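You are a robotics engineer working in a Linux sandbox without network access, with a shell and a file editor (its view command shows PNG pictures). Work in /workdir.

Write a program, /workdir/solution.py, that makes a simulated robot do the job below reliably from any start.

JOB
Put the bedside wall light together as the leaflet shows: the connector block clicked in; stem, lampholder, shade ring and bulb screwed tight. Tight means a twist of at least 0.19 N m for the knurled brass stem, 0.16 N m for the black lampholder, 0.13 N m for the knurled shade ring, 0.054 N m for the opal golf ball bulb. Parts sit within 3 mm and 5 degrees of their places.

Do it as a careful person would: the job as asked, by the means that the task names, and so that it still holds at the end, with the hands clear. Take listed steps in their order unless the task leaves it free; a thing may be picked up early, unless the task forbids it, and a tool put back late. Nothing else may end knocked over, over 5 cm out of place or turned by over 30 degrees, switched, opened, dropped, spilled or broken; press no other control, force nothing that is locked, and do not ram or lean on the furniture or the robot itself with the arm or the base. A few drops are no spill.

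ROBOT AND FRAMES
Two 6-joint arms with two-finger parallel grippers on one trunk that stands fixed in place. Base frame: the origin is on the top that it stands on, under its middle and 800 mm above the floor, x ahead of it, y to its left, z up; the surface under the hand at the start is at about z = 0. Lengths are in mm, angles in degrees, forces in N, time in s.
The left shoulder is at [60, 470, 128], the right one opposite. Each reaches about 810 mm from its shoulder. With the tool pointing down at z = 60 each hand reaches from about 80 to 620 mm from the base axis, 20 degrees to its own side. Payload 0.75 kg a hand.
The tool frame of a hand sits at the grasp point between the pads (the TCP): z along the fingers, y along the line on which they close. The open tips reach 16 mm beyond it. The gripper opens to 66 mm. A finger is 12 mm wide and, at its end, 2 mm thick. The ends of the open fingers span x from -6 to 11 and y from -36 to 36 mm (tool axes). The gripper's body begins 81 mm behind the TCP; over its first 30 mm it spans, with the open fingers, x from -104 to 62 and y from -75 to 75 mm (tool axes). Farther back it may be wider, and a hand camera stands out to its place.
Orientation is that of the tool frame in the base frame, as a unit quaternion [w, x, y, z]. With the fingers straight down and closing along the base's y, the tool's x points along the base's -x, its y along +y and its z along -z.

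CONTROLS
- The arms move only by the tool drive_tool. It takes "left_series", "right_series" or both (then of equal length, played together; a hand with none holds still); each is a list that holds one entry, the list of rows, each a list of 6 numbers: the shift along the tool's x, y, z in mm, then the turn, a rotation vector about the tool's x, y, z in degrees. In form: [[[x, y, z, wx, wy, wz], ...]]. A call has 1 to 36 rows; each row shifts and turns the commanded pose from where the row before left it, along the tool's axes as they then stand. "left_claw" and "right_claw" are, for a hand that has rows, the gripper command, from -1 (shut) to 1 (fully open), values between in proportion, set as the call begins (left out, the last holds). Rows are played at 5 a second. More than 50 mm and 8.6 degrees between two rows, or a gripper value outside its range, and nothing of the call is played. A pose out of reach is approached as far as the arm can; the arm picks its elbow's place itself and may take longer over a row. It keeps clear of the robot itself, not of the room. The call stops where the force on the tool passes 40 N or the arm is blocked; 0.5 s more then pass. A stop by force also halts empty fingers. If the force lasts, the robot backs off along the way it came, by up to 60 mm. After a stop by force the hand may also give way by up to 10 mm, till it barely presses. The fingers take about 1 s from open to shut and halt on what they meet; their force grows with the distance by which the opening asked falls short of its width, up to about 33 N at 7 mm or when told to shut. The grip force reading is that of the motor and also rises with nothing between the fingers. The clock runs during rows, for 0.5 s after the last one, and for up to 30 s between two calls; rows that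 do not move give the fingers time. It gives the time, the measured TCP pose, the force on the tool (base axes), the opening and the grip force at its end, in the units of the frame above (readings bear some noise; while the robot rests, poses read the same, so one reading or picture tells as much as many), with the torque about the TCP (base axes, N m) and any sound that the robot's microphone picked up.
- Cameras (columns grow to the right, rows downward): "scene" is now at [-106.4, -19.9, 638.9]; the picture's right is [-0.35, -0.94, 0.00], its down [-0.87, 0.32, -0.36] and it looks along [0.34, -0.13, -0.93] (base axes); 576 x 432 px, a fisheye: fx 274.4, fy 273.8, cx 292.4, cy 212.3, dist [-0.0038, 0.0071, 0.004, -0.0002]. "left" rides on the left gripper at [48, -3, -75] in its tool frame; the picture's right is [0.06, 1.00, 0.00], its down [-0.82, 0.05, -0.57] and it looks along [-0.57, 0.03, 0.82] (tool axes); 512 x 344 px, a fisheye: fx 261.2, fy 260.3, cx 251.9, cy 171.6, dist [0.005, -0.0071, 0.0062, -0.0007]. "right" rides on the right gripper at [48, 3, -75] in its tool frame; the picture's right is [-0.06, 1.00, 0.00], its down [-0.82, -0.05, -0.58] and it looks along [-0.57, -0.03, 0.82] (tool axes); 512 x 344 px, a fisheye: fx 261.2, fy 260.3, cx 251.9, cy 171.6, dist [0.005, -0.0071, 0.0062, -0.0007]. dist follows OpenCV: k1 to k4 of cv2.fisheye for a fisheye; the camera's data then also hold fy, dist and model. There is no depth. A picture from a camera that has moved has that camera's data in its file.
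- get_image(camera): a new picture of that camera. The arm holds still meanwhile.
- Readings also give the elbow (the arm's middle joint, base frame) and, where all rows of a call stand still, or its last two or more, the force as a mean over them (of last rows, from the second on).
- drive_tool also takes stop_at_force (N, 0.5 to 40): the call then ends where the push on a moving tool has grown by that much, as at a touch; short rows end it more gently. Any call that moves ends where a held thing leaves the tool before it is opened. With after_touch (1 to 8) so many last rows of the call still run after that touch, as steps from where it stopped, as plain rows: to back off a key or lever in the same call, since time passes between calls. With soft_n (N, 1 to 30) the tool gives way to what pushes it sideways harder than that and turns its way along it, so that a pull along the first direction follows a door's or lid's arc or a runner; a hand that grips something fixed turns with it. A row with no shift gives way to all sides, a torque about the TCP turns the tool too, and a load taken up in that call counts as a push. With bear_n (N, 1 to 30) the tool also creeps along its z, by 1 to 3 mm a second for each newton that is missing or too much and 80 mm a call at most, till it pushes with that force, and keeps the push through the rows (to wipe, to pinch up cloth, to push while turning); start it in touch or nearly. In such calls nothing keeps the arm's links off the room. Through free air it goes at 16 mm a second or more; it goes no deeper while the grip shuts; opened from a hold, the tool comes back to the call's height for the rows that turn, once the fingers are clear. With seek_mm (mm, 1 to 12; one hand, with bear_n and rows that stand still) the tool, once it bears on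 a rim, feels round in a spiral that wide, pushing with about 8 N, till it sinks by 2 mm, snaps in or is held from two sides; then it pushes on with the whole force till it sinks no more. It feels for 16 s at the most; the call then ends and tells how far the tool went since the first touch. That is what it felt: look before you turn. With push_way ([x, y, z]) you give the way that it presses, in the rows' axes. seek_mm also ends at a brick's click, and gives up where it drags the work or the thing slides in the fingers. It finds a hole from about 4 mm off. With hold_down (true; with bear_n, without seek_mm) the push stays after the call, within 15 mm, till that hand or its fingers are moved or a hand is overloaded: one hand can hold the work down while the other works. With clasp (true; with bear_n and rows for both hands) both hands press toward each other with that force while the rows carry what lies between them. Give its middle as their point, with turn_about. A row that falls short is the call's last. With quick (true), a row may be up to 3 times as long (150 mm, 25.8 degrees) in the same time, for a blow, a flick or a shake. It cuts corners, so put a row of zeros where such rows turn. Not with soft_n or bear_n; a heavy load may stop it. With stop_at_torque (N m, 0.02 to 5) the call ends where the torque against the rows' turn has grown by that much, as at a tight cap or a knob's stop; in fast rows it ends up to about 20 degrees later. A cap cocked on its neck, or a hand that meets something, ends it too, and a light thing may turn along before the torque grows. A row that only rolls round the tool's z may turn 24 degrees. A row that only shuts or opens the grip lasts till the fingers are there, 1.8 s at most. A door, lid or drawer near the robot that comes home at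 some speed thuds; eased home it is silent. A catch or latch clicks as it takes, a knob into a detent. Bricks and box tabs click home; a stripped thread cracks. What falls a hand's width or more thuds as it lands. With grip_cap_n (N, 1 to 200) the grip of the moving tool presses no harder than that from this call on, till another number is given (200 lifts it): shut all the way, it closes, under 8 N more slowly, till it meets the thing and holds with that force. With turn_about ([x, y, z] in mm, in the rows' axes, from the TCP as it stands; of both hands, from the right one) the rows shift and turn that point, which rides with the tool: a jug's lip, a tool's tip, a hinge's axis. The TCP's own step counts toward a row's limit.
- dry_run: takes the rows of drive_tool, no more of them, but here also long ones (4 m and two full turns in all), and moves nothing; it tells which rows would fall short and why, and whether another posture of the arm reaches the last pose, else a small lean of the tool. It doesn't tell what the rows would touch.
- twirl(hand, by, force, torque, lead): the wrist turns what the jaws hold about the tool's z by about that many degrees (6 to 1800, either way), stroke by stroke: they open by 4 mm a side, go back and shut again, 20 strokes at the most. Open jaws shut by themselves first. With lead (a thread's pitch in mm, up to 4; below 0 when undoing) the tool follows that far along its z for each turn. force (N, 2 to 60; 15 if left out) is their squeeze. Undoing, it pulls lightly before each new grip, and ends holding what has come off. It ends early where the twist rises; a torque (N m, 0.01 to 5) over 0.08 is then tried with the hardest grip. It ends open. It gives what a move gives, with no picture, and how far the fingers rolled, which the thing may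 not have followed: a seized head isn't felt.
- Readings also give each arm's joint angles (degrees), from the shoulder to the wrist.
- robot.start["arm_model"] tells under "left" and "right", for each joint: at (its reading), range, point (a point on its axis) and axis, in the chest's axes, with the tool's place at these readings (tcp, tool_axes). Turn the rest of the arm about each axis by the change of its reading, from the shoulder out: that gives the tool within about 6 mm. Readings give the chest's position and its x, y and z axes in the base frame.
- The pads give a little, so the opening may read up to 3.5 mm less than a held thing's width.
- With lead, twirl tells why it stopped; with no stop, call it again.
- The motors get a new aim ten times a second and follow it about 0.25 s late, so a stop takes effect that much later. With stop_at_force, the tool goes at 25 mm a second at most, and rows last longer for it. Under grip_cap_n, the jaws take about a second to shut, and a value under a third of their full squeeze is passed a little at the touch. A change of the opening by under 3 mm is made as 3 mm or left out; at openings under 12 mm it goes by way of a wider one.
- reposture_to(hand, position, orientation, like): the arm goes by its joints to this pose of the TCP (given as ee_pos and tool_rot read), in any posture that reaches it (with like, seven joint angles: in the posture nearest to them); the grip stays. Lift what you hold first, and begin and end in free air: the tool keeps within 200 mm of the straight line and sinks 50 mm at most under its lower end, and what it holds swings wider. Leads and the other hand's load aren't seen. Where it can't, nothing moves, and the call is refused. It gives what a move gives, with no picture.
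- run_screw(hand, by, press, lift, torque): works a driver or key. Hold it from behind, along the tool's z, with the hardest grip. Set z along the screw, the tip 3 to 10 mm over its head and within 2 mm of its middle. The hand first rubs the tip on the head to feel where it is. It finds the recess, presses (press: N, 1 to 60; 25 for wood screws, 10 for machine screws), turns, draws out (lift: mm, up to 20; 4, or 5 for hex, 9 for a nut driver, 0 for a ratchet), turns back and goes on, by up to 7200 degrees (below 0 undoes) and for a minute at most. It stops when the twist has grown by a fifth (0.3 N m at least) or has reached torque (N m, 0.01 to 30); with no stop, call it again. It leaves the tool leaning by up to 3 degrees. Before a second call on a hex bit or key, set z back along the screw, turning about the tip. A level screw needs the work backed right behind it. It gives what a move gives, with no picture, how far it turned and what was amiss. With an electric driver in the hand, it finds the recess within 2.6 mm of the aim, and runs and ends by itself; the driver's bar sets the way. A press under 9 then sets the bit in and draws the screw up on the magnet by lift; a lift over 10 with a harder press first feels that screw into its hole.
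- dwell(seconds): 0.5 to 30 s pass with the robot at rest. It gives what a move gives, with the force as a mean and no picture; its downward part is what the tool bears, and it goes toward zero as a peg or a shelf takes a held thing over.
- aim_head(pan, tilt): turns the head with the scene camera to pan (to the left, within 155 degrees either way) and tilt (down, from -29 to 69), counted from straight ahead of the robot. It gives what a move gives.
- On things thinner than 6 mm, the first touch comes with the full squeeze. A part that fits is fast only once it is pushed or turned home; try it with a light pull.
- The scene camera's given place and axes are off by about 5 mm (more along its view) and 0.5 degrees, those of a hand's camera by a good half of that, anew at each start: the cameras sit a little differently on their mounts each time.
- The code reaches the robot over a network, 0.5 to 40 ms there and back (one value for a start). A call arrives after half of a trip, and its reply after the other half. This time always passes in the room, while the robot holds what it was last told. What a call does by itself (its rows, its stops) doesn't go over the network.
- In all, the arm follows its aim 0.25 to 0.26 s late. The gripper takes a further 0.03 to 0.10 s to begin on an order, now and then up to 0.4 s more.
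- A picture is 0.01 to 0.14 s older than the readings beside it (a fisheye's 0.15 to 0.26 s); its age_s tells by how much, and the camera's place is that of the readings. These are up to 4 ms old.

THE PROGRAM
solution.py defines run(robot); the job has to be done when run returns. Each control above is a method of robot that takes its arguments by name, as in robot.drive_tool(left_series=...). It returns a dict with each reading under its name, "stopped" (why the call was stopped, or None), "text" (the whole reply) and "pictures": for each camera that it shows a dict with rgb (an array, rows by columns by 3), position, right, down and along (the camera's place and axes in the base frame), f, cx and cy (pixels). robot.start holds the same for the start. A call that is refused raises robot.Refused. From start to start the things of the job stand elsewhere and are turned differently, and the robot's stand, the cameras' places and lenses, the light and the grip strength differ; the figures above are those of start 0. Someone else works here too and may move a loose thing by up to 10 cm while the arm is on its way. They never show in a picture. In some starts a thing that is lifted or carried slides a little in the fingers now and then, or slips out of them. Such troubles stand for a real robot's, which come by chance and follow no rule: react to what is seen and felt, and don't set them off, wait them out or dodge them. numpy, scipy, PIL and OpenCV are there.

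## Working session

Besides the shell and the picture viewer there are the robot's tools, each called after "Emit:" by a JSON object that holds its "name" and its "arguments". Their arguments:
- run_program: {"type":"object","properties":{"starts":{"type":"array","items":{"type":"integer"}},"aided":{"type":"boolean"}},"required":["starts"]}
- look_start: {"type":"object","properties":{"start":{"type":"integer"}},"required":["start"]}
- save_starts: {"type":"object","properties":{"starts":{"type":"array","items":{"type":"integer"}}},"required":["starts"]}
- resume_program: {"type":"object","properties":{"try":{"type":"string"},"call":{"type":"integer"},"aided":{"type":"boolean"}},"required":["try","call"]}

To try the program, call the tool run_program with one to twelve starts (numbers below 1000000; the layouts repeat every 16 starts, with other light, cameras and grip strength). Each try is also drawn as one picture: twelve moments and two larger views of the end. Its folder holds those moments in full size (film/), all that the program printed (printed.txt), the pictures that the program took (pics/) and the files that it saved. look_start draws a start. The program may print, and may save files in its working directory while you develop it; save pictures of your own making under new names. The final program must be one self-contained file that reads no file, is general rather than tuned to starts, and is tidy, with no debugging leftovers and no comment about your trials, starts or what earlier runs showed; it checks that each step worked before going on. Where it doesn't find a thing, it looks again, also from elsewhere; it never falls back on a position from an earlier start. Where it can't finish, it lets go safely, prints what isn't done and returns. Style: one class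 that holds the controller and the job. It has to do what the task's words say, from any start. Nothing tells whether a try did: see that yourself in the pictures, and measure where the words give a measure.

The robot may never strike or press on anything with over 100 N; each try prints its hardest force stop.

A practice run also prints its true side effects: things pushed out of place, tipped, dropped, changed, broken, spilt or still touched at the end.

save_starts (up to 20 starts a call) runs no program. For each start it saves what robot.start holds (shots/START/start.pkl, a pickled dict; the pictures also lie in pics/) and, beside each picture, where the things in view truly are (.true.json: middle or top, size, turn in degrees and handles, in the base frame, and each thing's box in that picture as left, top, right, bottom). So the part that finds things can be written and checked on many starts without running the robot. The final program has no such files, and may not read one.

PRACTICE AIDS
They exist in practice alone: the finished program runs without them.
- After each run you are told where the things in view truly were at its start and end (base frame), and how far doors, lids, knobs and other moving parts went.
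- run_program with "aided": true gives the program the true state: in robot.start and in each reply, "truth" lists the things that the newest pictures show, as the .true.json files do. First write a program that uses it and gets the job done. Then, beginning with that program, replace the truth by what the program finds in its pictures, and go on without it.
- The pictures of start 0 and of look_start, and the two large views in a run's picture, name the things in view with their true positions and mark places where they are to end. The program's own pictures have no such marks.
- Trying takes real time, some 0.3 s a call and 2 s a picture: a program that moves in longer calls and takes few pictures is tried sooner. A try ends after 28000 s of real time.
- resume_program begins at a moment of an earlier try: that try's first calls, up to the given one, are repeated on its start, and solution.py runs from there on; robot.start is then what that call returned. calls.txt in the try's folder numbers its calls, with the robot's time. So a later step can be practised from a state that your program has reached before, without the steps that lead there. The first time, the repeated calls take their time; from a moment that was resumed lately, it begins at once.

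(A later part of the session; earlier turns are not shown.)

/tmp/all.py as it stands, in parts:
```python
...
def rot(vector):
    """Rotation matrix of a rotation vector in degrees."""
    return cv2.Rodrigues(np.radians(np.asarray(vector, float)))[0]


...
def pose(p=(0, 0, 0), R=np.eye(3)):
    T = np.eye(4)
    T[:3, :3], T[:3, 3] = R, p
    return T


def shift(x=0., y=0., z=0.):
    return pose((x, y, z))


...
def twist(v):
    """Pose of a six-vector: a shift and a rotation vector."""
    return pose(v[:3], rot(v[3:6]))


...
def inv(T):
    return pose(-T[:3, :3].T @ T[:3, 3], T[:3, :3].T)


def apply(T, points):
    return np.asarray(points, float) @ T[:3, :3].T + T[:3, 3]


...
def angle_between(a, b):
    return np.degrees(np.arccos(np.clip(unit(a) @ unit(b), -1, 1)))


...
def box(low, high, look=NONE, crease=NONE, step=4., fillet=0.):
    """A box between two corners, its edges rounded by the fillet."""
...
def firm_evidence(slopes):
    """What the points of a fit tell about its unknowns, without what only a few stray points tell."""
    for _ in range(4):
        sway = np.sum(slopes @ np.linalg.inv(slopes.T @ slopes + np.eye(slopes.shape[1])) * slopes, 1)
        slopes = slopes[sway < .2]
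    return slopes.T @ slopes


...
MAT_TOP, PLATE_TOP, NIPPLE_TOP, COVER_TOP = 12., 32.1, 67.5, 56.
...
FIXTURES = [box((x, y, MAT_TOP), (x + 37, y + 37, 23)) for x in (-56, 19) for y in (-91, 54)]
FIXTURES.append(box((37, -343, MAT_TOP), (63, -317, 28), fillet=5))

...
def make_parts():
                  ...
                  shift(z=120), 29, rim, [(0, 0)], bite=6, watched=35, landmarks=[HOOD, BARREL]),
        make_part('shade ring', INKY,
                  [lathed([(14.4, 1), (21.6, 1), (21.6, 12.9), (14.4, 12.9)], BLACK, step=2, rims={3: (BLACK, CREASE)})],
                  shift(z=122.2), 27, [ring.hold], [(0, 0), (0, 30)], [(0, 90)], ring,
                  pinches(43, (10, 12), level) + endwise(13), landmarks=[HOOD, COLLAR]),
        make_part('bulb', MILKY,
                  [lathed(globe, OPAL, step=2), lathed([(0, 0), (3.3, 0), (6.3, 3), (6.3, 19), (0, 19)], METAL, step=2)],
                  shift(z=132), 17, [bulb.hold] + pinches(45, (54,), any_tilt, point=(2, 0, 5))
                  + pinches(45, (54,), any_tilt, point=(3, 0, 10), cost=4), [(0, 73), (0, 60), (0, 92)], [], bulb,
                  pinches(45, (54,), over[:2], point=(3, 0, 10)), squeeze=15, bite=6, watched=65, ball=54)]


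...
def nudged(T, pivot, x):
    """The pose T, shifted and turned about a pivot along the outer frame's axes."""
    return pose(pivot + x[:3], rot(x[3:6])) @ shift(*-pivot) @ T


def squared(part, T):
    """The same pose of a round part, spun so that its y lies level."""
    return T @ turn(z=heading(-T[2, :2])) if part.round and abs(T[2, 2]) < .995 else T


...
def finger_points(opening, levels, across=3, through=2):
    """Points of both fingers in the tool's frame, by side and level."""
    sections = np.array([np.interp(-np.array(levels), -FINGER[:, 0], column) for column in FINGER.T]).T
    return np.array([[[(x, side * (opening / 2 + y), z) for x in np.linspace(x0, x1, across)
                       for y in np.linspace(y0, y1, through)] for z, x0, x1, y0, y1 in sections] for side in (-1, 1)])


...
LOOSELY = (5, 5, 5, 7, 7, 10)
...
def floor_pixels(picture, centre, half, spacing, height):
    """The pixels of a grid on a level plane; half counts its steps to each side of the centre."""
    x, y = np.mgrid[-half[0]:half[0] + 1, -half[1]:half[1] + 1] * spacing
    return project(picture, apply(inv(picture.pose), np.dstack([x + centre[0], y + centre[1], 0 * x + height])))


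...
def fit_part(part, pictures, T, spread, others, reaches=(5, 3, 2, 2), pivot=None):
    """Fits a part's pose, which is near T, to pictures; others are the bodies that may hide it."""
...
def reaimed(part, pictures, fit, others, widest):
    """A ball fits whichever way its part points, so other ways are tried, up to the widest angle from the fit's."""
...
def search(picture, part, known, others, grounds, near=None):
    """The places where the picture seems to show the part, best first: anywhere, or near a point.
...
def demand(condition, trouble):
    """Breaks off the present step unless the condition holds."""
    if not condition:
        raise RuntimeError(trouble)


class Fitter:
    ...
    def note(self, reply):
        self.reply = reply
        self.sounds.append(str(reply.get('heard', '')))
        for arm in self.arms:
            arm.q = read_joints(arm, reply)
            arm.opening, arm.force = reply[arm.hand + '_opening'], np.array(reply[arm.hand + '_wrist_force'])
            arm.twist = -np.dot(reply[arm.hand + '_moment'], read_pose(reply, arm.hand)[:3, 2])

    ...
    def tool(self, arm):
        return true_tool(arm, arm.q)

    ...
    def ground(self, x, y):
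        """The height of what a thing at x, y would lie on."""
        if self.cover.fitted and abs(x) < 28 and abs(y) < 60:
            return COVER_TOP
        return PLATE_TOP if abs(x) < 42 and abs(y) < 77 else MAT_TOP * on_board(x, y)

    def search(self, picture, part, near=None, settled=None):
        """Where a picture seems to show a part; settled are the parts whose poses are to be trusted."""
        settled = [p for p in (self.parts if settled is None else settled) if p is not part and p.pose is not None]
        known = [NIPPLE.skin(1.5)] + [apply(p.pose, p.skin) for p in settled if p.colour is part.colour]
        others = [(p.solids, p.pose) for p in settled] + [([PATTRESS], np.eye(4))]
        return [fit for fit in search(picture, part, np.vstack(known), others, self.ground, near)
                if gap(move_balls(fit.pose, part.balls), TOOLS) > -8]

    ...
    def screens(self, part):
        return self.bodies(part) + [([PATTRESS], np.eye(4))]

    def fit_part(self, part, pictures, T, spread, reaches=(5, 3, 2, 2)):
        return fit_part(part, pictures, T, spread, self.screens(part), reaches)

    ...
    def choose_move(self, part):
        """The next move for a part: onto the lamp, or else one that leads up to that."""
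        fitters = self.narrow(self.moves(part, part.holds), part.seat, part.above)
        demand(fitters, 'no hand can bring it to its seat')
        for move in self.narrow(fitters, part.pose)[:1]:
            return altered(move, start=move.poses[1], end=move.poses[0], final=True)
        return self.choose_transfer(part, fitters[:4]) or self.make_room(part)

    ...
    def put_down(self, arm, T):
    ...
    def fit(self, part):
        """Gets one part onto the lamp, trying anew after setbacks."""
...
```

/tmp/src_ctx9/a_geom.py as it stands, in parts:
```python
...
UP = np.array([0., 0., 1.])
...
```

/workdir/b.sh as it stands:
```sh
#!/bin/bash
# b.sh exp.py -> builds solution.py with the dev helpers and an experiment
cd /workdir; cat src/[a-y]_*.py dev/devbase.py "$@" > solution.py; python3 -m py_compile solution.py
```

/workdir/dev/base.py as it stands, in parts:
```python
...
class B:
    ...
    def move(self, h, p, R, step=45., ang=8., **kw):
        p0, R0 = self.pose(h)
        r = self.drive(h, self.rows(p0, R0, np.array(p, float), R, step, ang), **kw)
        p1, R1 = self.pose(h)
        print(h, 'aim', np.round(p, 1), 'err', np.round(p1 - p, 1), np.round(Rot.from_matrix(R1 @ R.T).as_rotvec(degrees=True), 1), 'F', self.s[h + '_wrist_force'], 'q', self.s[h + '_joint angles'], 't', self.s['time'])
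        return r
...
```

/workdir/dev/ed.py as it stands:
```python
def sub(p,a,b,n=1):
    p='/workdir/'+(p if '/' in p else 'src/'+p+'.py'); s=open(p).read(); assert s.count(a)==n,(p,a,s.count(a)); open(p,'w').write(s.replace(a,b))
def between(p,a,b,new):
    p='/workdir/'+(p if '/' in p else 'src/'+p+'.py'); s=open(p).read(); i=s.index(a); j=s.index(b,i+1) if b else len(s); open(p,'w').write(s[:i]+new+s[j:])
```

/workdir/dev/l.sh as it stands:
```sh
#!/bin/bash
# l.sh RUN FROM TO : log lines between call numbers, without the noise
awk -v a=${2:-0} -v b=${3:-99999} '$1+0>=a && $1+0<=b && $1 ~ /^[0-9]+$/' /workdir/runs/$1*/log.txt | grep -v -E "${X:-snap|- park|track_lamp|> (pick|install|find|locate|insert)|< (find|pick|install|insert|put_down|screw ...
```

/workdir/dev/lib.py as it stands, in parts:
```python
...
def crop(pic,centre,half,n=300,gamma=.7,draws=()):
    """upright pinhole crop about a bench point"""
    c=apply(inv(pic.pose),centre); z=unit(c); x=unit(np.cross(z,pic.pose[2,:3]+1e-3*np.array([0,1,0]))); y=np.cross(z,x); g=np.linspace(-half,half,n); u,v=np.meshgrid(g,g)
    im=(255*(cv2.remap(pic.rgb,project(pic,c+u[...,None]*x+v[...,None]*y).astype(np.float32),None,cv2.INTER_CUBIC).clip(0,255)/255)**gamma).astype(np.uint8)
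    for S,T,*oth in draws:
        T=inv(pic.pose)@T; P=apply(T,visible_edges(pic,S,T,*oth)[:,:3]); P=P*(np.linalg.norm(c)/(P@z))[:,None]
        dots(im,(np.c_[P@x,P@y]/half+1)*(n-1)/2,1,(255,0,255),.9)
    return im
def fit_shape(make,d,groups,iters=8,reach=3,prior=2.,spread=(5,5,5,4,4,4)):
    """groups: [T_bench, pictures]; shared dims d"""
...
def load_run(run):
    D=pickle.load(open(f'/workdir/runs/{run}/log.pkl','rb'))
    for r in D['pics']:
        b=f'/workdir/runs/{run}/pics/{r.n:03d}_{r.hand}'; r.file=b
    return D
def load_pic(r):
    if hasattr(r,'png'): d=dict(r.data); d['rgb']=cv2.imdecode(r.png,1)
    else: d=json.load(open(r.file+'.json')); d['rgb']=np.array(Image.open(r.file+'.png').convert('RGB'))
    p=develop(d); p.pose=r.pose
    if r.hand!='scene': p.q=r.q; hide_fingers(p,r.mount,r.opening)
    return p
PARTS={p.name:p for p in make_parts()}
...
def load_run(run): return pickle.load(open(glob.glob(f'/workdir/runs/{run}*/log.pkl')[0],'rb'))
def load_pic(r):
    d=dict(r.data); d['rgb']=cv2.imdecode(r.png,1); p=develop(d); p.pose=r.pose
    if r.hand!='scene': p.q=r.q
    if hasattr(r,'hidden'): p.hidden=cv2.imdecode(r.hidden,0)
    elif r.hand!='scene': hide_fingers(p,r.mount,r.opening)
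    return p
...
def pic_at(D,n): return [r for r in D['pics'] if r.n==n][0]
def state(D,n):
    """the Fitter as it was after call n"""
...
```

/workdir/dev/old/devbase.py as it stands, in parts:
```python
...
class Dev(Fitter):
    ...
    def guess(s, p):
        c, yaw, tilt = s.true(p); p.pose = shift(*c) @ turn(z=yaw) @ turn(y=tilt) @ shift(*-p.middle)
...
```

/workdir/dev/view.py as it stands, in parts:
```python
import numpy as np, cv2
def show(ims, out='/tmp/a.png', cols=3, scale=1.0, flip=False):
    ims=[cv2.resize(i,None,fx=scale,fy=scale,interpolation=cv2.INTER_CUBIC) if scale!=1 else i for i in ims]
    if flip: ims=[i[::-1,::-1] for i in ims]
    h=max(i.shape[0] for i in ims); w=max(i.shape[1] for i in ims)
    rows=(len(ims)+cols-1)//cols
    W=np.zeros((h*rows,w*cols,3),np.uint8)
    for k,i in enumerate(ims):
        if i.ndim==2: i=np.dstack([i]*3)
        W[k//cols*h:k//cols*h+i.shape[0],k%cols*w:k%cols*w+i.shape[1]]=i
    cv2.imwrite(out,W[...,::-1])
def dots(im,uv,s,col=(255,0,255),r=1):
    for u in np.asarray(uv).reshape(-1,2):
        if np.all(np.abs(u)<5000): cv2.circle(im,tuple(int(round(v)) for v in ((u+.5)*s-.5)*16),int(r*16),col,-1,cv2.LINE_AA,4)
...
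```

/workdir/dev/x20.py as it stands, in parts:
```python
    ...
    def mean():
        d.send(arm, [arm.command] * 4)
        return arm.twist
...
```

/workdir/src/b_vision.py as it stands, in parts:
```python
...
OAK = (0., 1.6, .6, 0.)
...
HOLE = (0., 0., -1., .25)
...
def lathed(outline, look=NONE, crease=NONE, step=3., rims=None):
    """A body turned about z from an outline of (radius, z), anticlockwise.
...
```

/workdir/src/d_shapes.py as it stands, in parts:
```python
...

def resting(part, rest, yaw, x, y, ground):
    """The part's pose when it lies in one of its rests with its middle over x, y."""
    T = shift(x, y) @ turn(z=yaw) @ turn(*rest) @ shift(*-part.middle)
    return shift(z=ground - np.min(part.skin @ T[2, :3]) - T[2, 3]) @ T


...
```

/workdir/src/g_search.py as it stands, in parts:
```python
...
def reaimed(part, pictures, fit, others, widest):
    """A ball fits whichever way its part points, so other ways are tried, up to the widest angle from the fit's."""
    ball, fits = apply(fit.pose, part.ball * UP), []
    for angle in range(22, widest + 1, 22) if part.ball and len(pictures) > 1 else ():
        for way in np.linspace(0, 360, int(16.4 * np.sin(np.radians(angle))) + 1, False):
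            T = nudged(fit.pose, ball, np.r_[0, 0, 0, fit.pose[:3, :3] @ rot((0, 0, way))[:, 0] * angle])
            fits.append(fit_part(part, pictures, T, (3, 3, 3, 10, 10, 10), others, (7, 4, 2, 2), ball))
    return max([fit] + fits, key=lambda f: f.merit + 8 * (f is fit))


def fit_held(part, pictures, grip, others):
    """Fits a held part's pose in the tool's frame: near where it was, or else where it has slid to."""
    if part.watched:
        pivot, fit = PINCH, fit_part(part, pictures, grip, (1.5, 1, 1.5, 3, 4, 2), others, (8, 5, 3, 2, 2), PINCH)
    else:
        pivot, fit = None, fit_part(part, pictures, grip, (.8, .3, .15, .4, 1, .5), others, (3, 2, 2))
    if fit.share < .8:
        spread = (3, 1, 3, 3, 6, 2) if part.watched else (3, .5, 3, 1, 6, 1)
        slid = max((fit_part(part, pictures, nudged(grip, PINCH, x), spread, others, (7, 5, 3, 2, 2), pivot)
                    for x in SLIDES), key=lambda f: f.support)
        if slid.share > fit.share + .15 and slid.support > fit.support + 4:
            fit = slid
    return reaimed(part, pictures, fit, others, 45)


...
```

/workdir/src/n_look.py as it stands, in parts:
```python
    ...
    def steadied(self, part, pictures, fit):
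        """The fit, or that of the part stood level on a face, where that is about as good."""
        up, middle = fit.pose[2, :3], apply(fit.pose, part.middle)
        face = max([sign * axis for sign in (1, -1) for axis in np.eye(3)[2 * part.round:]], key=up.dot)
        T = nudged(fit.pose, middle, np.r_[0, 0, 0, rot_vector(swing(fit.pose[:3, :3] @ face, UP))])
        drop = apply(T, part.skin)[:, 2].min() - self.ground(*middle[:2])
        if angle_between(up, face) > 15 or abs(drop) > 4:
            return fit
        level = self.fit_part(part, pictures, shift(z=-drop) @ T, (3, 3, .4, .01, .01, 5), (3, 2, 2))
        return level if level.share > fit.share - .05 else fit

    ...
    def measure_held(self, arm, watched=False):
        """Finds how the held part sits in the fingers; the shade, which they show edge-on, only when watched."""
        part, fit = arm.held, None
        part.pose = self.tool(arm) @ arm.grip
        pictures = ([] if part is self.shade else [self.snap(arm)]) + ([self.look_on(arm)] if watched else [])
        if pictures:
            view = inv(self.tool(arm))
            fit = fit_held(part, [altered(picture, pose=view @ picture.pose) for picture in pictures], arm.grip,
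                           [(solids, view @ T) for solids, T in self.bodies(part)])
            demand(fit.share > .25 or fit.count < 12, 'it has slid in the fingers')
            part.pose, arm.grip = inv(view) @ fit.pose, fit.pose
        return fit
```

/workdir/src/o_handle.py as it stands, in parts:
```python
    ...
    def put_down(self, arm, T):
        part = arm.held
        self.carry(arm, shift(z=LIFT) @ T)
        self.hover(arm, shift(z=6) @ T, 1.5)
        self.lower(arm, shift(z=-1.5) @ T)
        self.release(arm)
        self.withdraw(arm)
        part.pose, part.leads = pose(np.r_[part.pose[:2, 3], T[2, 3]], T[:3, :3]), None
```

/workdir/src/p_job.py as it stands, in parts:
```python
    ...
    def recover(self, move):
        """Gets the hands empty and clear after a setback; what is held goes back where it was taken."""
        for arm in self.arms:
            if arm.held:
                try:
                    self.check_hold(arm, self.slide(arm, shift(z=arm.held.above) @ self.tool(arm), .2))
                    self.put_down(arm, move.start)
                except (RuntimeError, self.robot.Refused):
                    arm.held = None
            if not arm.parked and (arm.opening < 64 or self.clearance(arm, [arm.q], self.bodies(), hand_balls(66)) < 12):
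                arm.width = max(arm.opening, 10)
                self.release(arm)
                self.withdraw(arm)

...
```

```bash
cd /workdir && python3 - <<'E'
exec(open('/workdir/dev/ed.py').read())
between('g_search','''    for angle in range(22, widest''','''    return max([fit] + fits''','''    for angle in range(17, widest + 1, 17) if part.ball and len(pictures) > 1 else ():
        for way in np.linspace(0, 360, int(21 * np.sin(np.radians(angle))) + 1, False):
            T = nudged(fit.pose, ball, np.r_[0, 0, 0, fit.pose[:3, :3] @ rot((0, 0, way))[:, 0] * angle])
            fits.append(fit_part(part, pictures, T, (1, 1, 1, 20, 20, 20), others, (14, 9, 5, 3, 2), ball))
''')
sub('g_search',"    return reaimed(part, pictures, fit, others, 45)","    return reaimed(part, pictures, fit, others, 34 if fit.share > .55 else 180)")
sub('n_look','''            part.pose, arm.grip = inv(view) @ fit.pose, fit.pose
        return fit''','''            swung = angle_between(fit.pose[:3, 2], arm.grip[:3, 2])
            part.pose, arm.grip = inv(view) @ fit.pose, fit.pose
            demand(swung < 28, 'it has swung round in the fingers')
        return fit''')
sub('p_job','''                    self.put_down(arm, move.start)
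''','''                    self.put_back(move)
''')
sub('o_handle','''        part.pose, part.leads = pose(np.r_[part.pose[:2, 3], T[2, 3]], T[:3, :3]), None
''','''        part.pose, part.leads = pose(np.r_[part.pose[:2, 3], T[2, 3]], T[:3, :3]), None

    def put_back(self, move):
        """Puts the held part down where it was taken, as it now sits in the fingers."""
        part, T = move.part, move.start @ move.hold.tool @ move.arm.grip
        floor = max(underside(part, move.start), self.ground(*apply(T, part.middle)[:2]))
        self.put_down(move.arm, shift(z=floor - underside(part, T)) @ T)
''')
sub('d_shapes','''    return shift(z=ground - np.min(part.skin @ T[2, :3]) - T[2, 3]) @ T
''','''    return shift(z=ground - underside(part, T)) @ T
''')
sub('d_shapes','''def resting(''','''def underside(part, T):
    """The height of the part's lowest point."""
    return np.min(part.skin @ T[2, :3]) + T[2, 3]


def resting(''')
sub('n_look',"drop = apply(T, part.skin)[:, 2].min() - self.ground(*middle[:2])","drop = underside(part, T) - self.ground(*middle[:2])")
E
X="snap|- park|track_lamp" dev/l.sh 029_start18 488 525 | cut -c1-180; X="snap|- park|track_lamp" dev/l.sh 029_start18 594 608 | cut -c1-220
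```

```text
 491 1041 - confirm (<[-71.3 -152.7 11.7] t0.4 h15>,0.3) [r [-71.0 -152.5 47.2] t0 r42 o65.9 F[-4.5 -5.0 0.4] tw0.04] shade ring: mine [-71.4 -152.6 18.1] t0.4 ERR [-0.4 -0.6 -0.9]
 497 1050 - shut [r [-71.2 -152.4 34.5] t1 r43 o41.9 F[2.9 3.2 0.3] tw0.06] 
 499 1052 - measure_held fit(0.77 of 124 x[0.1 -0.3 -0.1 -0.1 -1.0 0.0]) shade ring: mine [-71.9 -153.0 49.5] t1.1 ERR [0.1 0.0 -0.5] t0 y-166 grip <[0.3 -0.2 22.8] t179.2 h-180> 
 499 1052 < pick 
 499 1052 > install move(shade ring right tilt 0 w 43 final True <[-71.0 -152.4 11.5] t0.0 h15> -> <[0.0 0.0 122.2] t0.0 h60>)
 499 1052 > insert right shade ring <[0.0 0.0 122.2] t0.0 h-135>
 502 1065 - measure_held fit(0.49 of 122 x[-0.8 0.5 -0.0 -0.0 0.2 -0.0]) shade ring: mine [-1.5 -1.2 171.8] t0.5 ERR [-0.5 -0.2 -1.2] t2 y44 grip <[-0.5 0.3 22.8] t179.4 h-180> 
 502 1065 - carry [r [-1.5 -0.9 188.1] t1 r-165 foot [-1.4 -1.1 165.4] t0.5 o41.9 F[-5.0 -8.9 -3.4] tw0.00] 
 505 1068 - hover [r [-0.0 0.1 173.5] t0 r-165 foot [-0.1 -0.4 150.8] t0.2 o41.9 F[-4.4 -8.3 -3.0] tw0.02] 
 506 1070 - lower <[0.3 0.9 146.1] t0.2 h-135> [r [0.4 1.2 168.8] t1 r-165 foot [0.3 0.9 146.1] t0.2 o41.9 F[1.3 1.5 7.2] tw0.04] 
 506 1070 < insert <[0.3 0.9 122.2] t0.0 h-135> [r [0.4 1.2 168.8] t1 r-165 foot [0.3 0.9 146.1] t0.2 o41.9 F[1.3 1.5 7.2] tw0.04] 
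 507 1073 - lower <[0.6 1.1 138.0] t0.7 h-134> [r [0.4 1.3 160.7] t1 r-165 foot [0.6 1.1 138.0] t0.7 o41.9 F[1.7 0.0 17.1] tw0.06] 
 508 1076 - shut [r [0.7 1.7 157.9] t1 r-165 foot [0.9 1.6 135.2] t0.9 o42.6 F[0.8 -0.8 8.0] tw0.07] 
 508 1076 > screw right shade ring
 510 1078 - release [r [0.3 1.8 156.7] t1 r-165 o55.5 F[-5.0 -7.2 -2.8] tw0.04] 
 512 1080 fit shade ring <[0.6 1.1 138.0] t0.7 h-134> -> <[0.4 0.2 139.5] t0.1 h-134> 0.26 of 120
 515 1087 - shut [r [-0.7 0.4 161.1] t1 r-165 o27.0 F[7.3 9.6 0.4] tw-0.02] 
 515 1087 XX regrip it is no longer on its thread [r [-0.7 0.4 161.1] t1 r-165 o27.0 F[7.3 9.6 0.4] tw-0.02]
 515 1087 > recover move(shade ring right tilt 0 w 43 final True <[-71.0 -152.4 11.5] t0.0 h15> -> <[0.0 0.0 122.2] t0.0 h60>)
 517 1090 - release [r [-0.4 0.2 161.4] t1 r-165 o43.0 F[2.9 3.3 -0.6] tw0.00] 
 519 1094 - withdraw [r [-2.8 1.9 207.8] t1 r-165 o65.9 F[-4.5 -9.4 -4.0] tw-0.02] 
 519 1094 < recover 
 519 1094 == MARK inspect shade ring
 519 1094 > inspect shade ring
 595 1275 < locate True bulb: mine [103.6 -329.9 29.9] t71.8 ERR [1.6 -0.9 -0.1] t72 y53 cpu 4
 595 1275 < find cpu 5
 595 1275 - choose_move move(bulb right tilt 55 w 45 final True <[125.0 -300.6 17.9] t71.8 h-126> -> <[0.0 0.0 132.0] t0.0 h150>) 
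 598 1289 > pick move(bulb right tilt 55 w 45 final True <[125.0 -300.6 17.9] t71.8 h-126> -> <[0.0 0.0 132.0] t0.0 h150>)
 601 1298 - confirm (<[125.1 -301.3 18.3] t72.4 h-127>,0.7) [r [86.3 -353.5 81.6] t17 r-61 o65.6 F[0.1 0.2 3.8] tw0.01] bulb: mine [103.1 -330.5 29.9] t72.4 ERR [1.1 -1.5 -0.1] t72 y53 
 603 1299 - confirm (<[125.5 -301.1 18.3] t72.6 h-127>,0.4) [r [89.4 -347.7 62.4] t17 r-62 o65.6 F[0.9 -0.5 3.7] tw0.04] bulb: mine [103.3 -330.1 29.8] t72.6 ERR [1.3 -1.1 -0.2] t72 y53 
 606 1305 XX pick the fingers met something
 606 1305 > recover move(bulb right tilt 55 w 45 final True <[125.0 -300.6 17.9] t71.8 h-126> -> <[0.0 0.0 132.0] t0.0 h150>)
 608 1307 - release [r [94.7 -344.0 44.3] t18 r-63 o65.9 F[-11.3 -9.3 24.1] tw0.27] 
```

```bash
cd /workdir && cat > /tmp/t9.py <<'E'
exec(open('/workdir/dev/lib.py').read())
D=load_run('029_start18'); ims=[]
for n in (593,595,601,603):
    r=pic_at(D,n); p=load_pic(r)
    ims.append(crop(p,np.array([75,-335,25.]),60,400,draws=[(FIXTURES[-1:],np.eye(4)),(PARTS['bulb'].solids,r.poses['bulb'])] if r.poses['bulb'] is not None else []))
print([ (k,v['centre'],v.get('size')) for k,v in r.truth.items() if 'stand' in k or 'pattress' in k])
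s=state(D,603)
for n in range(602,608):
    r=D['calls'][n-1][2]; s.note(r); a=s.arms[1]; T=s.tool(a); print(n,T[:3,3],a.force,a.opening,apply(T,finger_points(a.opening,[16.5]).reshape(2,-1,3).mean(1)).round(0).tolist())
show(ims,cols=2)
E
python3 /tmp/t9.py
```

```text
[('oak wall light pattress', [309.0, -62.0, 40.0], [160.0, 90.0, 56.0])]
602 [  89.41 -347.67   62.44] [ 0.9 -0.5  3.7] 65.6 [[117.0, -367.0, 46.0], [63.0, -326.0, 46.0]]Traceback (most recent call last):
  File "/tmp/t9.py", line 9, in <module>
    r=D['calls'][n-1][2]; s.note(r); a=s.arms[1]; T=s.tool(a); print(n,T[:3,3],a.force,a.opening,apply(T,finger_points(a.opening,[16.5]).reshape(2,-1,3).mean(1)).round(0).tolist())
                          ~~~~~~^^^
  File "/tmp/all.py", line 1098, in note
    arm.q = read_joints(arm, reply)
            ~~~~~~~~~~~^^^^^^^^^^^^
  File "/tmp/all.py", line 446, in read_joints
    q = np.array(reading[arm.hand + '_joint angles'])[JOINTS]
                 ~~~~~~~^^^^^^^^^^^^^^^^^^^^^^^^^^^^
KeyError: 'left_joint angles'
```

View /tmp/a.png

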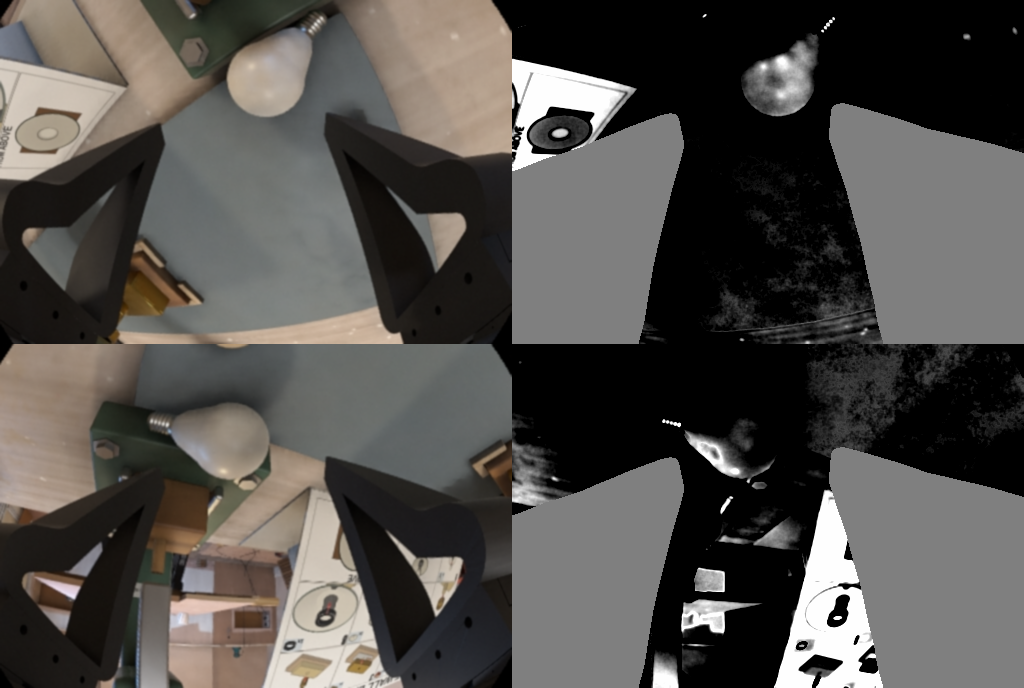

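```bash
cd /workdir && sed -i "s/^for n in range(602,608):/for n in (602,604,605,606):/" /tmp/t9.py && python3 /tmp/t9.py
```

```text
[('oak wall light pattress', [309.0, -62.0, 40.0], [160.0, 90.0, 56.0])]
602 [  89.41 -347.67   62.44] [ 0.9 -0.5  3.7] 65.6 [[117.0, -367.0, 46.0], [63.0, -326.0, 46.0]]
604 [  89.09 -347.47   62.09] [ 0.1 -0.2  3.4] 60.6 [[115.0, -365.0, 45.0], [65.0, -328.0, 45.0]]
605 [  92.84 -342.55   44.26] [-7.2 -6.1 18.7] 61.1 [[119.0, -360.0, 27.0], [68.0, -322.0, 27.0]]
606 [  93.29 -342.53   44.09] [-16.1 -10.7  31.6] 61.8 [[120.0, -361.0, 27.0], [69.0, -322.0, 27.0]]
```

View /tmp/a.png

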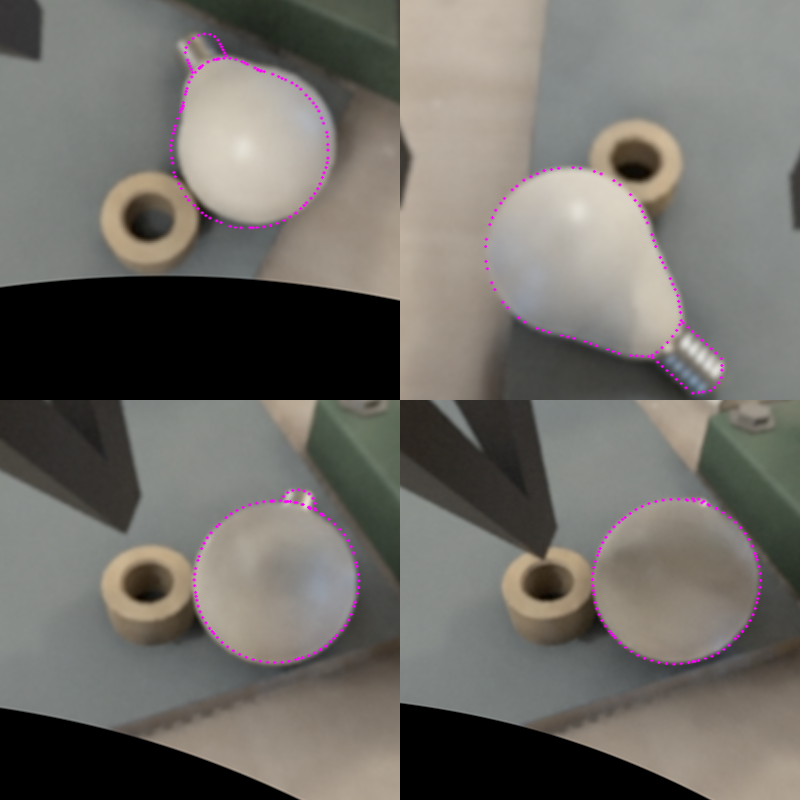

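```bash
cd /workdir && cat > /tmp/t10.py <<'E'
exec(open('/workdir/dev/lib.py').read())
ims=[]
for f in sorted(glob.glob('runs/02[6-9]_*')):
    D=pickle.load(open(f+'/log.pkl','rb')); R=[r for r in D['pics'] if r.hand=='scene']
    if len(R)<2: continue
    p=load_pic(R[1]); px=floor_pixels(p,(50,-320),(70,70),1.,26)
    im=(255*(cv2.remap(p.rgb,px.astype(np.float32),None,cv2.INTER_CUBIC).clip(0,255)/255)**.7).astype(np.uint8)
    cv2.circle(im,(60,70),14,(255,0,255),1); cv2.putText(im,f.split('start')[1]+'/%d'%(int(f.split('start')[1])%16),(2,14),0,.5,(255,255,0),1); ims.append(im)
show(ims,cols=8)
E
python3 /tmp/t10.py
```

```text
(no output)
```

View /tmp/a.png

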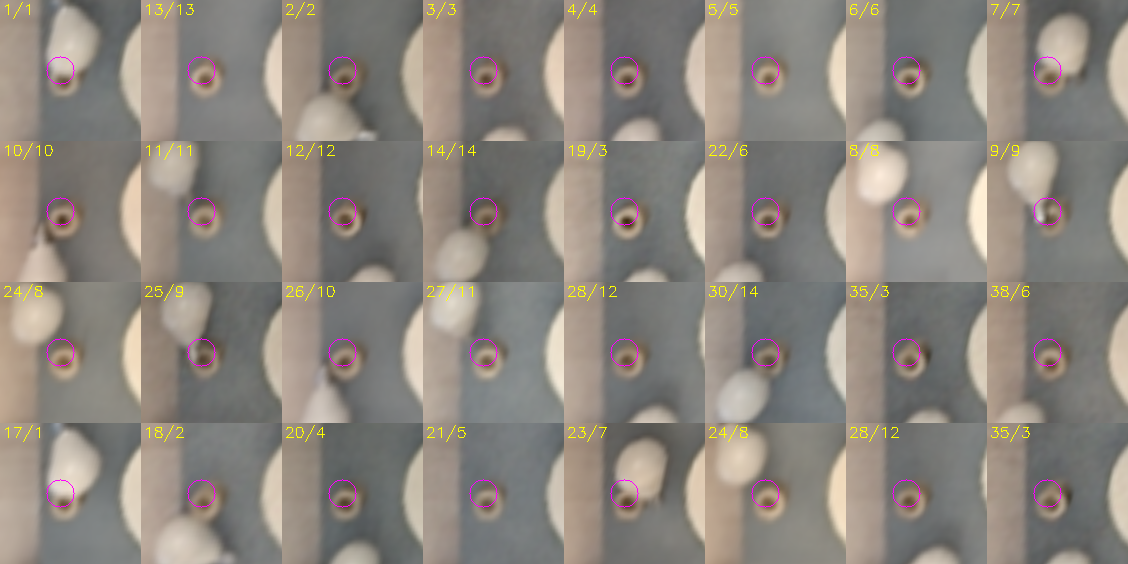

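```bash
cd /workdir && sed -n '/^def lathed/,/^def /p' src/b_vision.py src/d_shapes.py src/a_geom.py | head -50; grep -n "^OAK\|^MAT\|^NONE\|^BRASS\|^WHITE\|^HOLE\|^DARK\|^STEEL\|^CREASE" src/*.py; cat > /tmp/t11.py <<'E'
exec(open('/workdir/dev/lib.py').read())
import re
groups=[];ims=[]
for f in sorted(glob.glob('runs/02[89]_*')):
    log=open(f+'/log.txt').read(); m=re.search(r'^ *(\d+) +\d+ +< locate True bulb',log,re.M)
    if not m: continue
    n=int(m.group(1)); D=pickle.load(open(f+'/log.pkl','rb'))
    R=[r for r in D['pics'] if r.n<=n][-2:]
    if np.linalg.norm(apply(R[1].poses['bulb'],54*UP)[:2]-(57,-327))<45: continue
    groups.append([shift(57,-326,12),[load_pic(r) for r in R]])
make=lambda d:[lathed([(d[2],0),(d[0],0),(d[0],d[1]),(d[2],d[1])],OAK,step=1.5,rims={3:(OAK,HOLE)})]
d=fit_shape(make,(13,16,6.5),groups,spread=(6,6,1,.1,.1,.1))
show([crop(p,np.array([57,-327,22.]),28,200,draws=[(make(d),T)]) for T,P in groups for p in P],cols=6)
E
python3 /tmp/t11.py
```

```text
def lathed(outline, look=NONE, crease=NONE, step=3., rims=None):
    """A body turned about z from an outline of (radius, z), anticlockwise.

    rims may give a corner of the outline its own looks, as an outer edge and as a crease;
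    a crease's outside is the side that comes first in the outline.
    """
    outline = np.array(outline, float)
    sides = np.roll(outline, -1, 0) - outline
    normals = unit(sides)[:, ::-1] * (1, -1)
    low, (width, top) = outline[:, 1].min(), outline.max(0)
    grid = np.zeros((int(10 * (top - low)) + 11, int(10 * width) + 6), np.uint8)
    cv2.fillPoly(grid, [np.rint(10 * (outline - (0, low - .5))).astype(np.int32)], 1)
    grid = cv2.erode(grid, np.ones((5, 5), np.uint8)) > 0

    def distance(p):
        flat = np.stack([np.hypot(p[..., 0], p[..., 1]), p[..., 2]], -1)[..., None, :] - outline
        run = np.clip(np.sum(flat * sides, -1) / np.sum(sides ** 2, -1), 0, 1)
        return np.linalg.norm(flat - run[..., None] * sides, axis=-1).min(-1) * np.where(contains(p), -1, 1)

    def contains(p):
        row = np.clip(10 * (p[..., 2] - low + .5), 0, grid.shape[0] - 1).astype(int)
        column = np.minimum(10 * np.hypot(p[..., 0], p[..., 1]), grid.shape[1] - 1).astype(int)
        return grid[row, column]

    def edges(eye):
        rows = []
        away, bearing = np.hypot(eye[0], eye[1]) + 1e-6, np.arctan2(eye[1], eye[0])
        for i, (r, z) in enumerate(outline):
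            n0, n1, side = normals[i - 1], normals[i], sides[i]
            if r > 0:
                a = np.linspace(0, 2 * np.pi, max(12, int(2 * np.pi * r / step)), endpoint=False)
                out = np.c_[np.cos(a), np.sin(a), 0 * a]
                faces = sum((n[0] * (out @ eye - r) + n[1] * (eye[2] - z) > 0).astype(int) for n in (n0, n1))
                convex = n0[0] * n1[1] - n0[1] * n1[0] > 0
                n = np.where(faces[:, None] == 2, (n0 + n1)[::-1] * (1, -1), n0 + n1)
                looks = (rims or {}).get(i, (look if convex else NONE, crease if n0 @ n1 < .8 else NONE))
                rows.append(edge_rows(r * out + z * UP, out[:, [1, 0, 2]] * (-1, 1, 0), n[:, :1] * out + n[:, 1:] * UP,
                                      np.array((NONE,) + looks)[faces]))
            cosine = (r - n1[1] / n1[0] * (eye[2] - z)) / away if n1[0] > .1 else 2
            for way in (-1, 1) if abs(cosine) < 1 else ():
                a = bearing + way * np.arccos(cosine)
                frame = np.array([[np.cos(a), np.sin(a), 0], UP])
                run = np.linspace(0, 1, int(np.linalg.norm(side) / step + .01) + 2)[1:-1, None]
                rows.append(edge_rows((outline[i] + run * side) @ frame, unit(side) @ frame, n1 @ frame, look))
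        rows = np.vstack(rows)
        rows = rows[np.any(rows[:, 9:], 1)]
        beside = rows[:, :3] + .8 * unit(rows[:, 6:9])
        behind = beside[:, None] + unit(beside - eye)[:, None] * np.arange(1, 45, 1.5)[:, None]
        return rows[~(np.all(rows[:, 9:] == look, 1) & contains(behind).any(1))]

src/b_vision.py:6:OAK = (0., 1.6, .6, 0.)
src/b_vision.py:7:STEEL = (0., -1.6, -.6, 0.)
src/b_vision.py:8:BRASS = (0., 0., 1., .25)
src/b_vision.py:11:HOLE = (0., 0., -1., .25)
src/b_vision.py:12:WHITE = (1., 0., 0., 0.)
src/b_vision.py:13:DARK = (-1., 0., 0., 0.)
src/b_vision.py:17:MAT = (-.4, -2., -1., 0.)
src/b_vision.py:18:CREASE = (0., 0., 0., 1.)
src/b_vision.py:19:NONE = (0., 0., 0., 0.)
src/d_shapes.py:6:MAT_TOP, PLATE_TOP, NIPPLE_TOP, COVER_TOP = 12., 32.1, 67.5, 56.
src/d_shapes.py:30:BRASSY = Record(look=BRASS, limits=[(0, -9, 10, -1.2), (0, 15, 0, -.6)])
[13.84 16.38  7.16] sd [0.04 0.2  0.06] share [0.68 0.74 0.75 0.   0.72 0.86 0.76 0.75 0.83 0.   0.  ]
   at [  60.47 -325.57   12.12] tilt 0.1 head 57
   at [  62.66 -324.32   12.51] tilt 0.0 head 140
   at [  59.61 -326.68   11.32] tilt 0.1 head -137
   at [  57. -326.   12.] tilt 0.0 head 0
   at [  60.91 -326.33   10.98] tilt 0.0 head 178
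   at [  61.12 -325.21   12.64] tilt 0.0 head 103
   at [  58.43 -327.73   11.84] tilt 0.1 head 172
   at [  60.96 -322.74   11.16] tilt 0.0 head -125
   at [  61.25 -324.71    9.69] tilt 0.0 head -147
   at [  57. -326.   12.] tilt 0.0 head 0
   at [  57. -326.   12.] tilt 0.0 head 0
```

View /tmp/a.png

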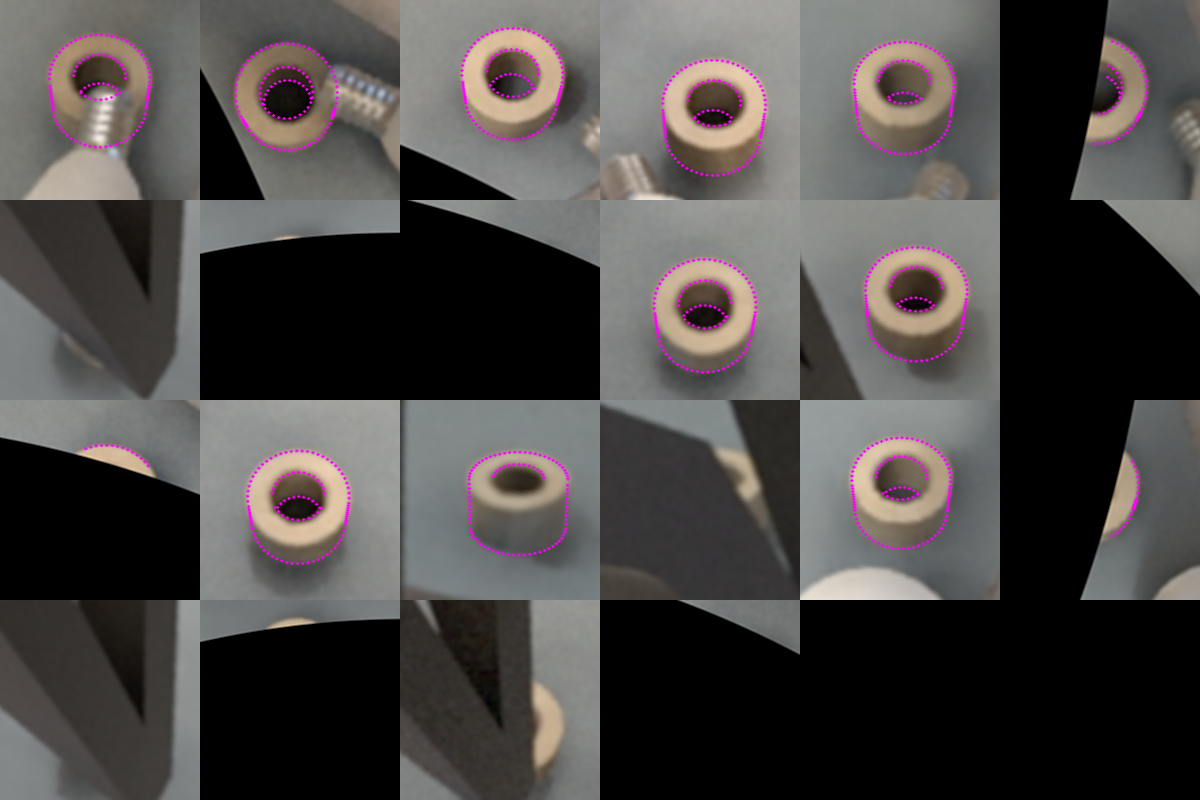

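```bash
cd /workdir && sed -n '/^def box/,/^def lathed/p' src/b_vision.py; cat src/f_sight.py
```

```text
def box(low, high, look=NONE, crease=NONE, step=4., fillet=0.):
    """A box between two corners, its edges rounded by the fillet."""
    low, high = np.array(low, float), np.array(high, float)
    middle, half = (low + high) / 2, (high - low) / 2

    def distance(p):
        over = np.abs(p - middle) - half + fillet
        return np.linalg.norm(np.maximum(over, 0), axis=-1) + np.minimum(over.max(-1), 0) - fillet

    def contains(p):
        return np.all(np.abs(p - middle) < half - .15 - .35 * fillet, -1)

    def edges(eye):
        rows, axes, ends = [np.zeros((0, 13))], np.eye(3), {-1: low + fillet, 1: high - fillet}
        for (i, j, k), a, b in product(((0, 1, 2), (1, 2, 0), (2, 0, 1)), (-1, 1), (-1, 1)):
            faces = int(a * (eye[j] - ends[a][j]) > 0) + int(b * (eye[k] - ends[b][k]) > 0)
            shows = (NONE, look, crease)[faces]
            if any(shows):
                run = np.linspace(ends[-1][i], ends[1][i], int(2 * (half[i] - fillet) / step + .01) + 2)
                foot, out = ends[a][j] * axes[j] + ends[b][k] * axes[k], a * axes[j] + b * axes[k]
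                side = unit((eye - foot)[k] * axes[j] - (eye - foot)[j] * axes[k])
                foot = foot + fillet * (side * np.sign(side @ out) if faces == 1 else unit(out))
                rows.append(edge_rows(run[1:-1, None] * axes[i] + foot, axes[i], out, shows))
        return np.vstack(rows)

    def skin(spacing):
        grid = np.stack(np.meshgrid(*(np.linspace(a, b, int((b - a) / spacing) + 2) for a, b in zip(low, high))), -1)
        return grid[np.any((grid == low) | (grid == high), -1)]

    return Record(middle=middle, radius=np.linalg.norm(half), distance=distance, contains=contains, edges=edges, skin=skin)


def lathed(outline, look=NONE, crease=NONE, step=3., rims=None):


# ------------------------------------------------------------ hand cameras

SCATTER = np.array([.25, .25, .25, .07, .07, .07])


def hide_fingers(picture, mount, opening, border=7):
    points = finger_points(opening, np.arange(16, -90, -6.), 2, 4)
    hidden = np.zeros_like(picture.hidden)
    for finger in np.rint(project(picture, apply(inv(mount), points))).astype(np.int32):
        for a, b in zip(finger, finger[1:]):
            cv2.fillConvexPoly(hidden, cv2.convexHull(np.vstack([a, b])), 1)
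    picture.hidden |= cv2.dilate(hidden, cv2.getStructuringElement(cv2.MORPH_ELLIPSE, (2 * border + 1,) * 2))


def hide_balls(picture, balls):
    centres = apply(inv(picture.pose), balls[:, :3])
    radii = picture.focal[0] * (1.3 * balls[:, 3] + 12) / np.linalg.norm(centres, axis=1)
    for (u, v), radius in zip(project(picture, centres), radii):
        cv2.circle(picture.hidden, (int(u), int(v)), int(radius), 1, -1)


def spot_camera(arm, picture, solids, others, doubt):
    """Fits the place of a hand's camera to the lamp in its picture, as far as the doubt allows; or gives None."""
    camera, slopes = camera_slopes(arm, picture.q)
    root = np.linalg.cholesky(4 * slopes @ doubt @ slopes.T + np.diag(5.4 * SCATTER) ** 2)

    def sight(x):
        view = inv(camera @ twist(root @ x))
        return picture, solids, lambda x: inv(camera @ twist(root @ x)), [(body, view @ T) for body, T in others]

    starts, reaches, distance = [np.zeros(6)], (3, 2, 2), np.linalg.norm(camera[:3, 3] - PLATE_TOP * UP)
    edges = visible_edges(picture, solids, inv(camera), sight(starts[0])[3])
    if len(edges) < 35 or distance > 330:
        return None
    if unsureness(arm, picture.q, doubt) * picture.focal[0] / distance > 1.8:
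        trials, reaches = np.random.default_rng(0).normal(size=(2500, 6)) * .6, (6, 4, 3, 2, 2)
        trials[len(trials) // 2] = 0
        scores = edge_scores(picture, edges, np.array([inv(camera @ twist(root @ x)) for x in trials]), 2.5)
        starts = trials[np.argsort(-scores)[:3]]
    fit = max((fit_edges([sight(x)], np.ones(6), reaches, x) for x in starts), key=lambda f: f.merit)
    fit.camera, fit.weight = camera @ twist(root @ fit.x), np.linalg.inv(root).T @ firm_evidence(fit.slopes) @ np.linalg.inv(root)
    fit.good = fit.share > .5 and fit.support > 25 and fit.x @ fit.x < 9
    return fit


def sight_lamp(arm, picture, solids, others):
    """Tells where a hand's picture was taken from, and learns the arm's faults from it."""
    fit = spot_camera(arm, picture, solids, others, arm.doubt)
    if fit and not arm.sighted:
        far = spot_camera(arm, picture, solids, others, arm.doubt + shove(6))
        apart = np.linalg.norm(apply(far.camera @ inv(fit.camera), PLATE_TOP * UP)[:2])
        if far.good and apart > 5 and far.merit > 1.1 * fit.merit + 6:
            loosen(arm, 6)
            fit = far
    miss = np.zeros(6)
    if fit and fit.good:
        arm.sightings.append(Record(q=picture.q, camera=fit.camera, weight=blurred(fit.weight, SCATTER)))
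        calibrate(arm)
        arm.sighted = arm.sighted or unsureness(arm, picture.q, arm.doubt) < .55
        miss = untwist(inv(camera_slopes(arm, picture.q)[0]) @ fit.camera)
        miss = np.linalg.solve(np.diag(SCATTER ** -2) + fit.weight, fit.weight @ miss)
    picture.pose = true_tool(arm, picture.q) @ true_mount(arm) @ twist(miss)
```

```bash
cd /workdir && python3 - <<'E'
exec(open('/workdir/dev/ed.py').read())
sub('d_shapes',"FIXTURES.append(box((37, -343, MAT_TOP), (63, -317, 28), fillet=5))","FIXTURES += [box((60 - x, -325 - y, MAT_TOP), (60 + x, -325 + y, 28.5)) for x, y in ((14, 9), (9, 14))]")
sub('d_shapes',"[(0, 73), (0, 60), (0, 92)], [], bulb,","[(0, 73), (0, 60), (0, 92)], [(0, 0)], bulb,")
sub('f_sight','''    fit.camera, fit.weight = camera @ twist(root @ fit.x), np.linalg.inv(root).T @ firm_evidence(fit.slopes) @ np.linalg.inv(root)
''','''    fit.camera = camera @ twist(root @ fit.x)
    fit.weight = np.linalg.inv(root).T @ firm_evidence(fit.slopes) @ np.linalg.inv(root)
''')
E
cat > /tmp/t12.py <<'E'
exec(open('/workdir/dev/lib.py').read())
import re
for f in sorted(glob.glob('runs/02[6-9]_*'))[::-1][:20]:
    log=open(f+'/log.txt').read(); m=re.search(r'^ *(\d+) +\d+ +< locate True bulb',log,re.M)
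    if not m: continue
    n=int(m.group(1)); D=pickle.load(open(f+'/log.pkl','rb')); s=state(D,n); part=s.parts[-1]
    R=[r for r in D['pics'] if r.n<=n][-2:]; P=[load_pic(r) for r in R]; T=[r for r in D['pics'] if r.n>n][0].poses['bulb']; near=apply(T,part.middle)
    finds=[s.search(p,part,near)[:1] for p in P]
    fit=max((s.fit_part(part,P,x.pose,LOOSELY) for x in sum(finds,[])),key=lambda f:f.merit); t=time.time(); fit=reaimed(part,P,fit,s.screens(part),180); t=time.time()-t
    part.pose=squared(part,fit.pose)
    for a in s.arms: a.held=None
    try: mv=s.choose_move(part); mv='%s tilt %d final %s cost %.1f'%(mv.arm.hand,mv.hold.tilt,mv.final,mv.cost)
    except RuntimeError as e: mv=e
    print(f[5:],[(x[0].guess.rest,round(float(x[0].score),2)) for x in finds if x],'share %.2f off %.1f deg'%(fit.share,angle_between(fit.pose[:3,2],T[:3,2])),'%.1fs'%t,mv)
E
python3 /tmp/t12.py
```

```text
029_start35 [((0, 92), 0.72)] share 0.91 off 0.0 deg 5.0s right tilt 45 final True cost 11.8
029_start28 [((0, 60), 0.49)] share 0.83 off 104.7 deg 5.3s right tilt 30 final True cost 11.6
029_start24 [((0, 73), 0.72), ((0, 60), 0.64)] share 0.90 off 0.0 deg 5.2s right tilt 15 final True cost 3.4
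029_start23 [((0, 60), 0.71), ((0, 73), 0.68)] share 0.83 off 0.0 deg 5.2s right tilt 75 final True cost 7.3
029_start21 [((0, 73), 0.58), ((0, 73), 0.57)] share 0.78 off 0.1 deg 5.0s right tilt 30 final True cost 5.6
029_start20 [((0, 92), 0.77)] share 0.90 off 0.0 deg 5.0s right tilt 65 final True cost 8.7
029_start18 [((0, 73), 0.76), ((0, 73), 0.59)] share 0.84 off 0.0 deg 5.1s right tilt 45 final True cost 9.8
029_start17 [((0, 73), 0.67), ((0, 73), 0.69)] share 0.84 off 0.0 deg 4.9s right tilt 45 final True cost 6.1
028_start38 [((0, 92), 0.79)] share 0.86 off 0.0 deg 4.8s right tilt 45 final True cost 14.2
028_start35 [((0, 92), 0.69), ((0, 92), 0.76)] share 0.90 off 0.0 deg 5.0s right tilt 30 final True cost 14.8
028_start30 [((0, 60), 0.71), ((0, 73), 0.63)] share 0.87 off 0.0 deg 4.9s right tilt 15 final True cost 4.5
028_start28 [((0, 73), 0.58), ((0, 73), 0.61)] share 0.83 off 0.4 deg 5.3s right tilt 30 final True cost 11.1
028_start27 [((0, 73), 0.74), ((0, 73), 0.56)] share 0.86 off 0.0 deg 5.3s right tilt 65 final True cost 6.9
028_start26 [((0, 73), 0.74), ((0, 73), 0.66)] share 0.87 off 0.0 deg 5.3s right tilt 85 final True cost 12.7
028_start25 [((0, 92), 0.72), ((0, 73), 0.63)] share 0.85 off 0.0 deg 4.8s right tilt 75 final True cost 8.5
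```

```bash
cd /workdir && ./b.sh
```

```text
(no output)
```

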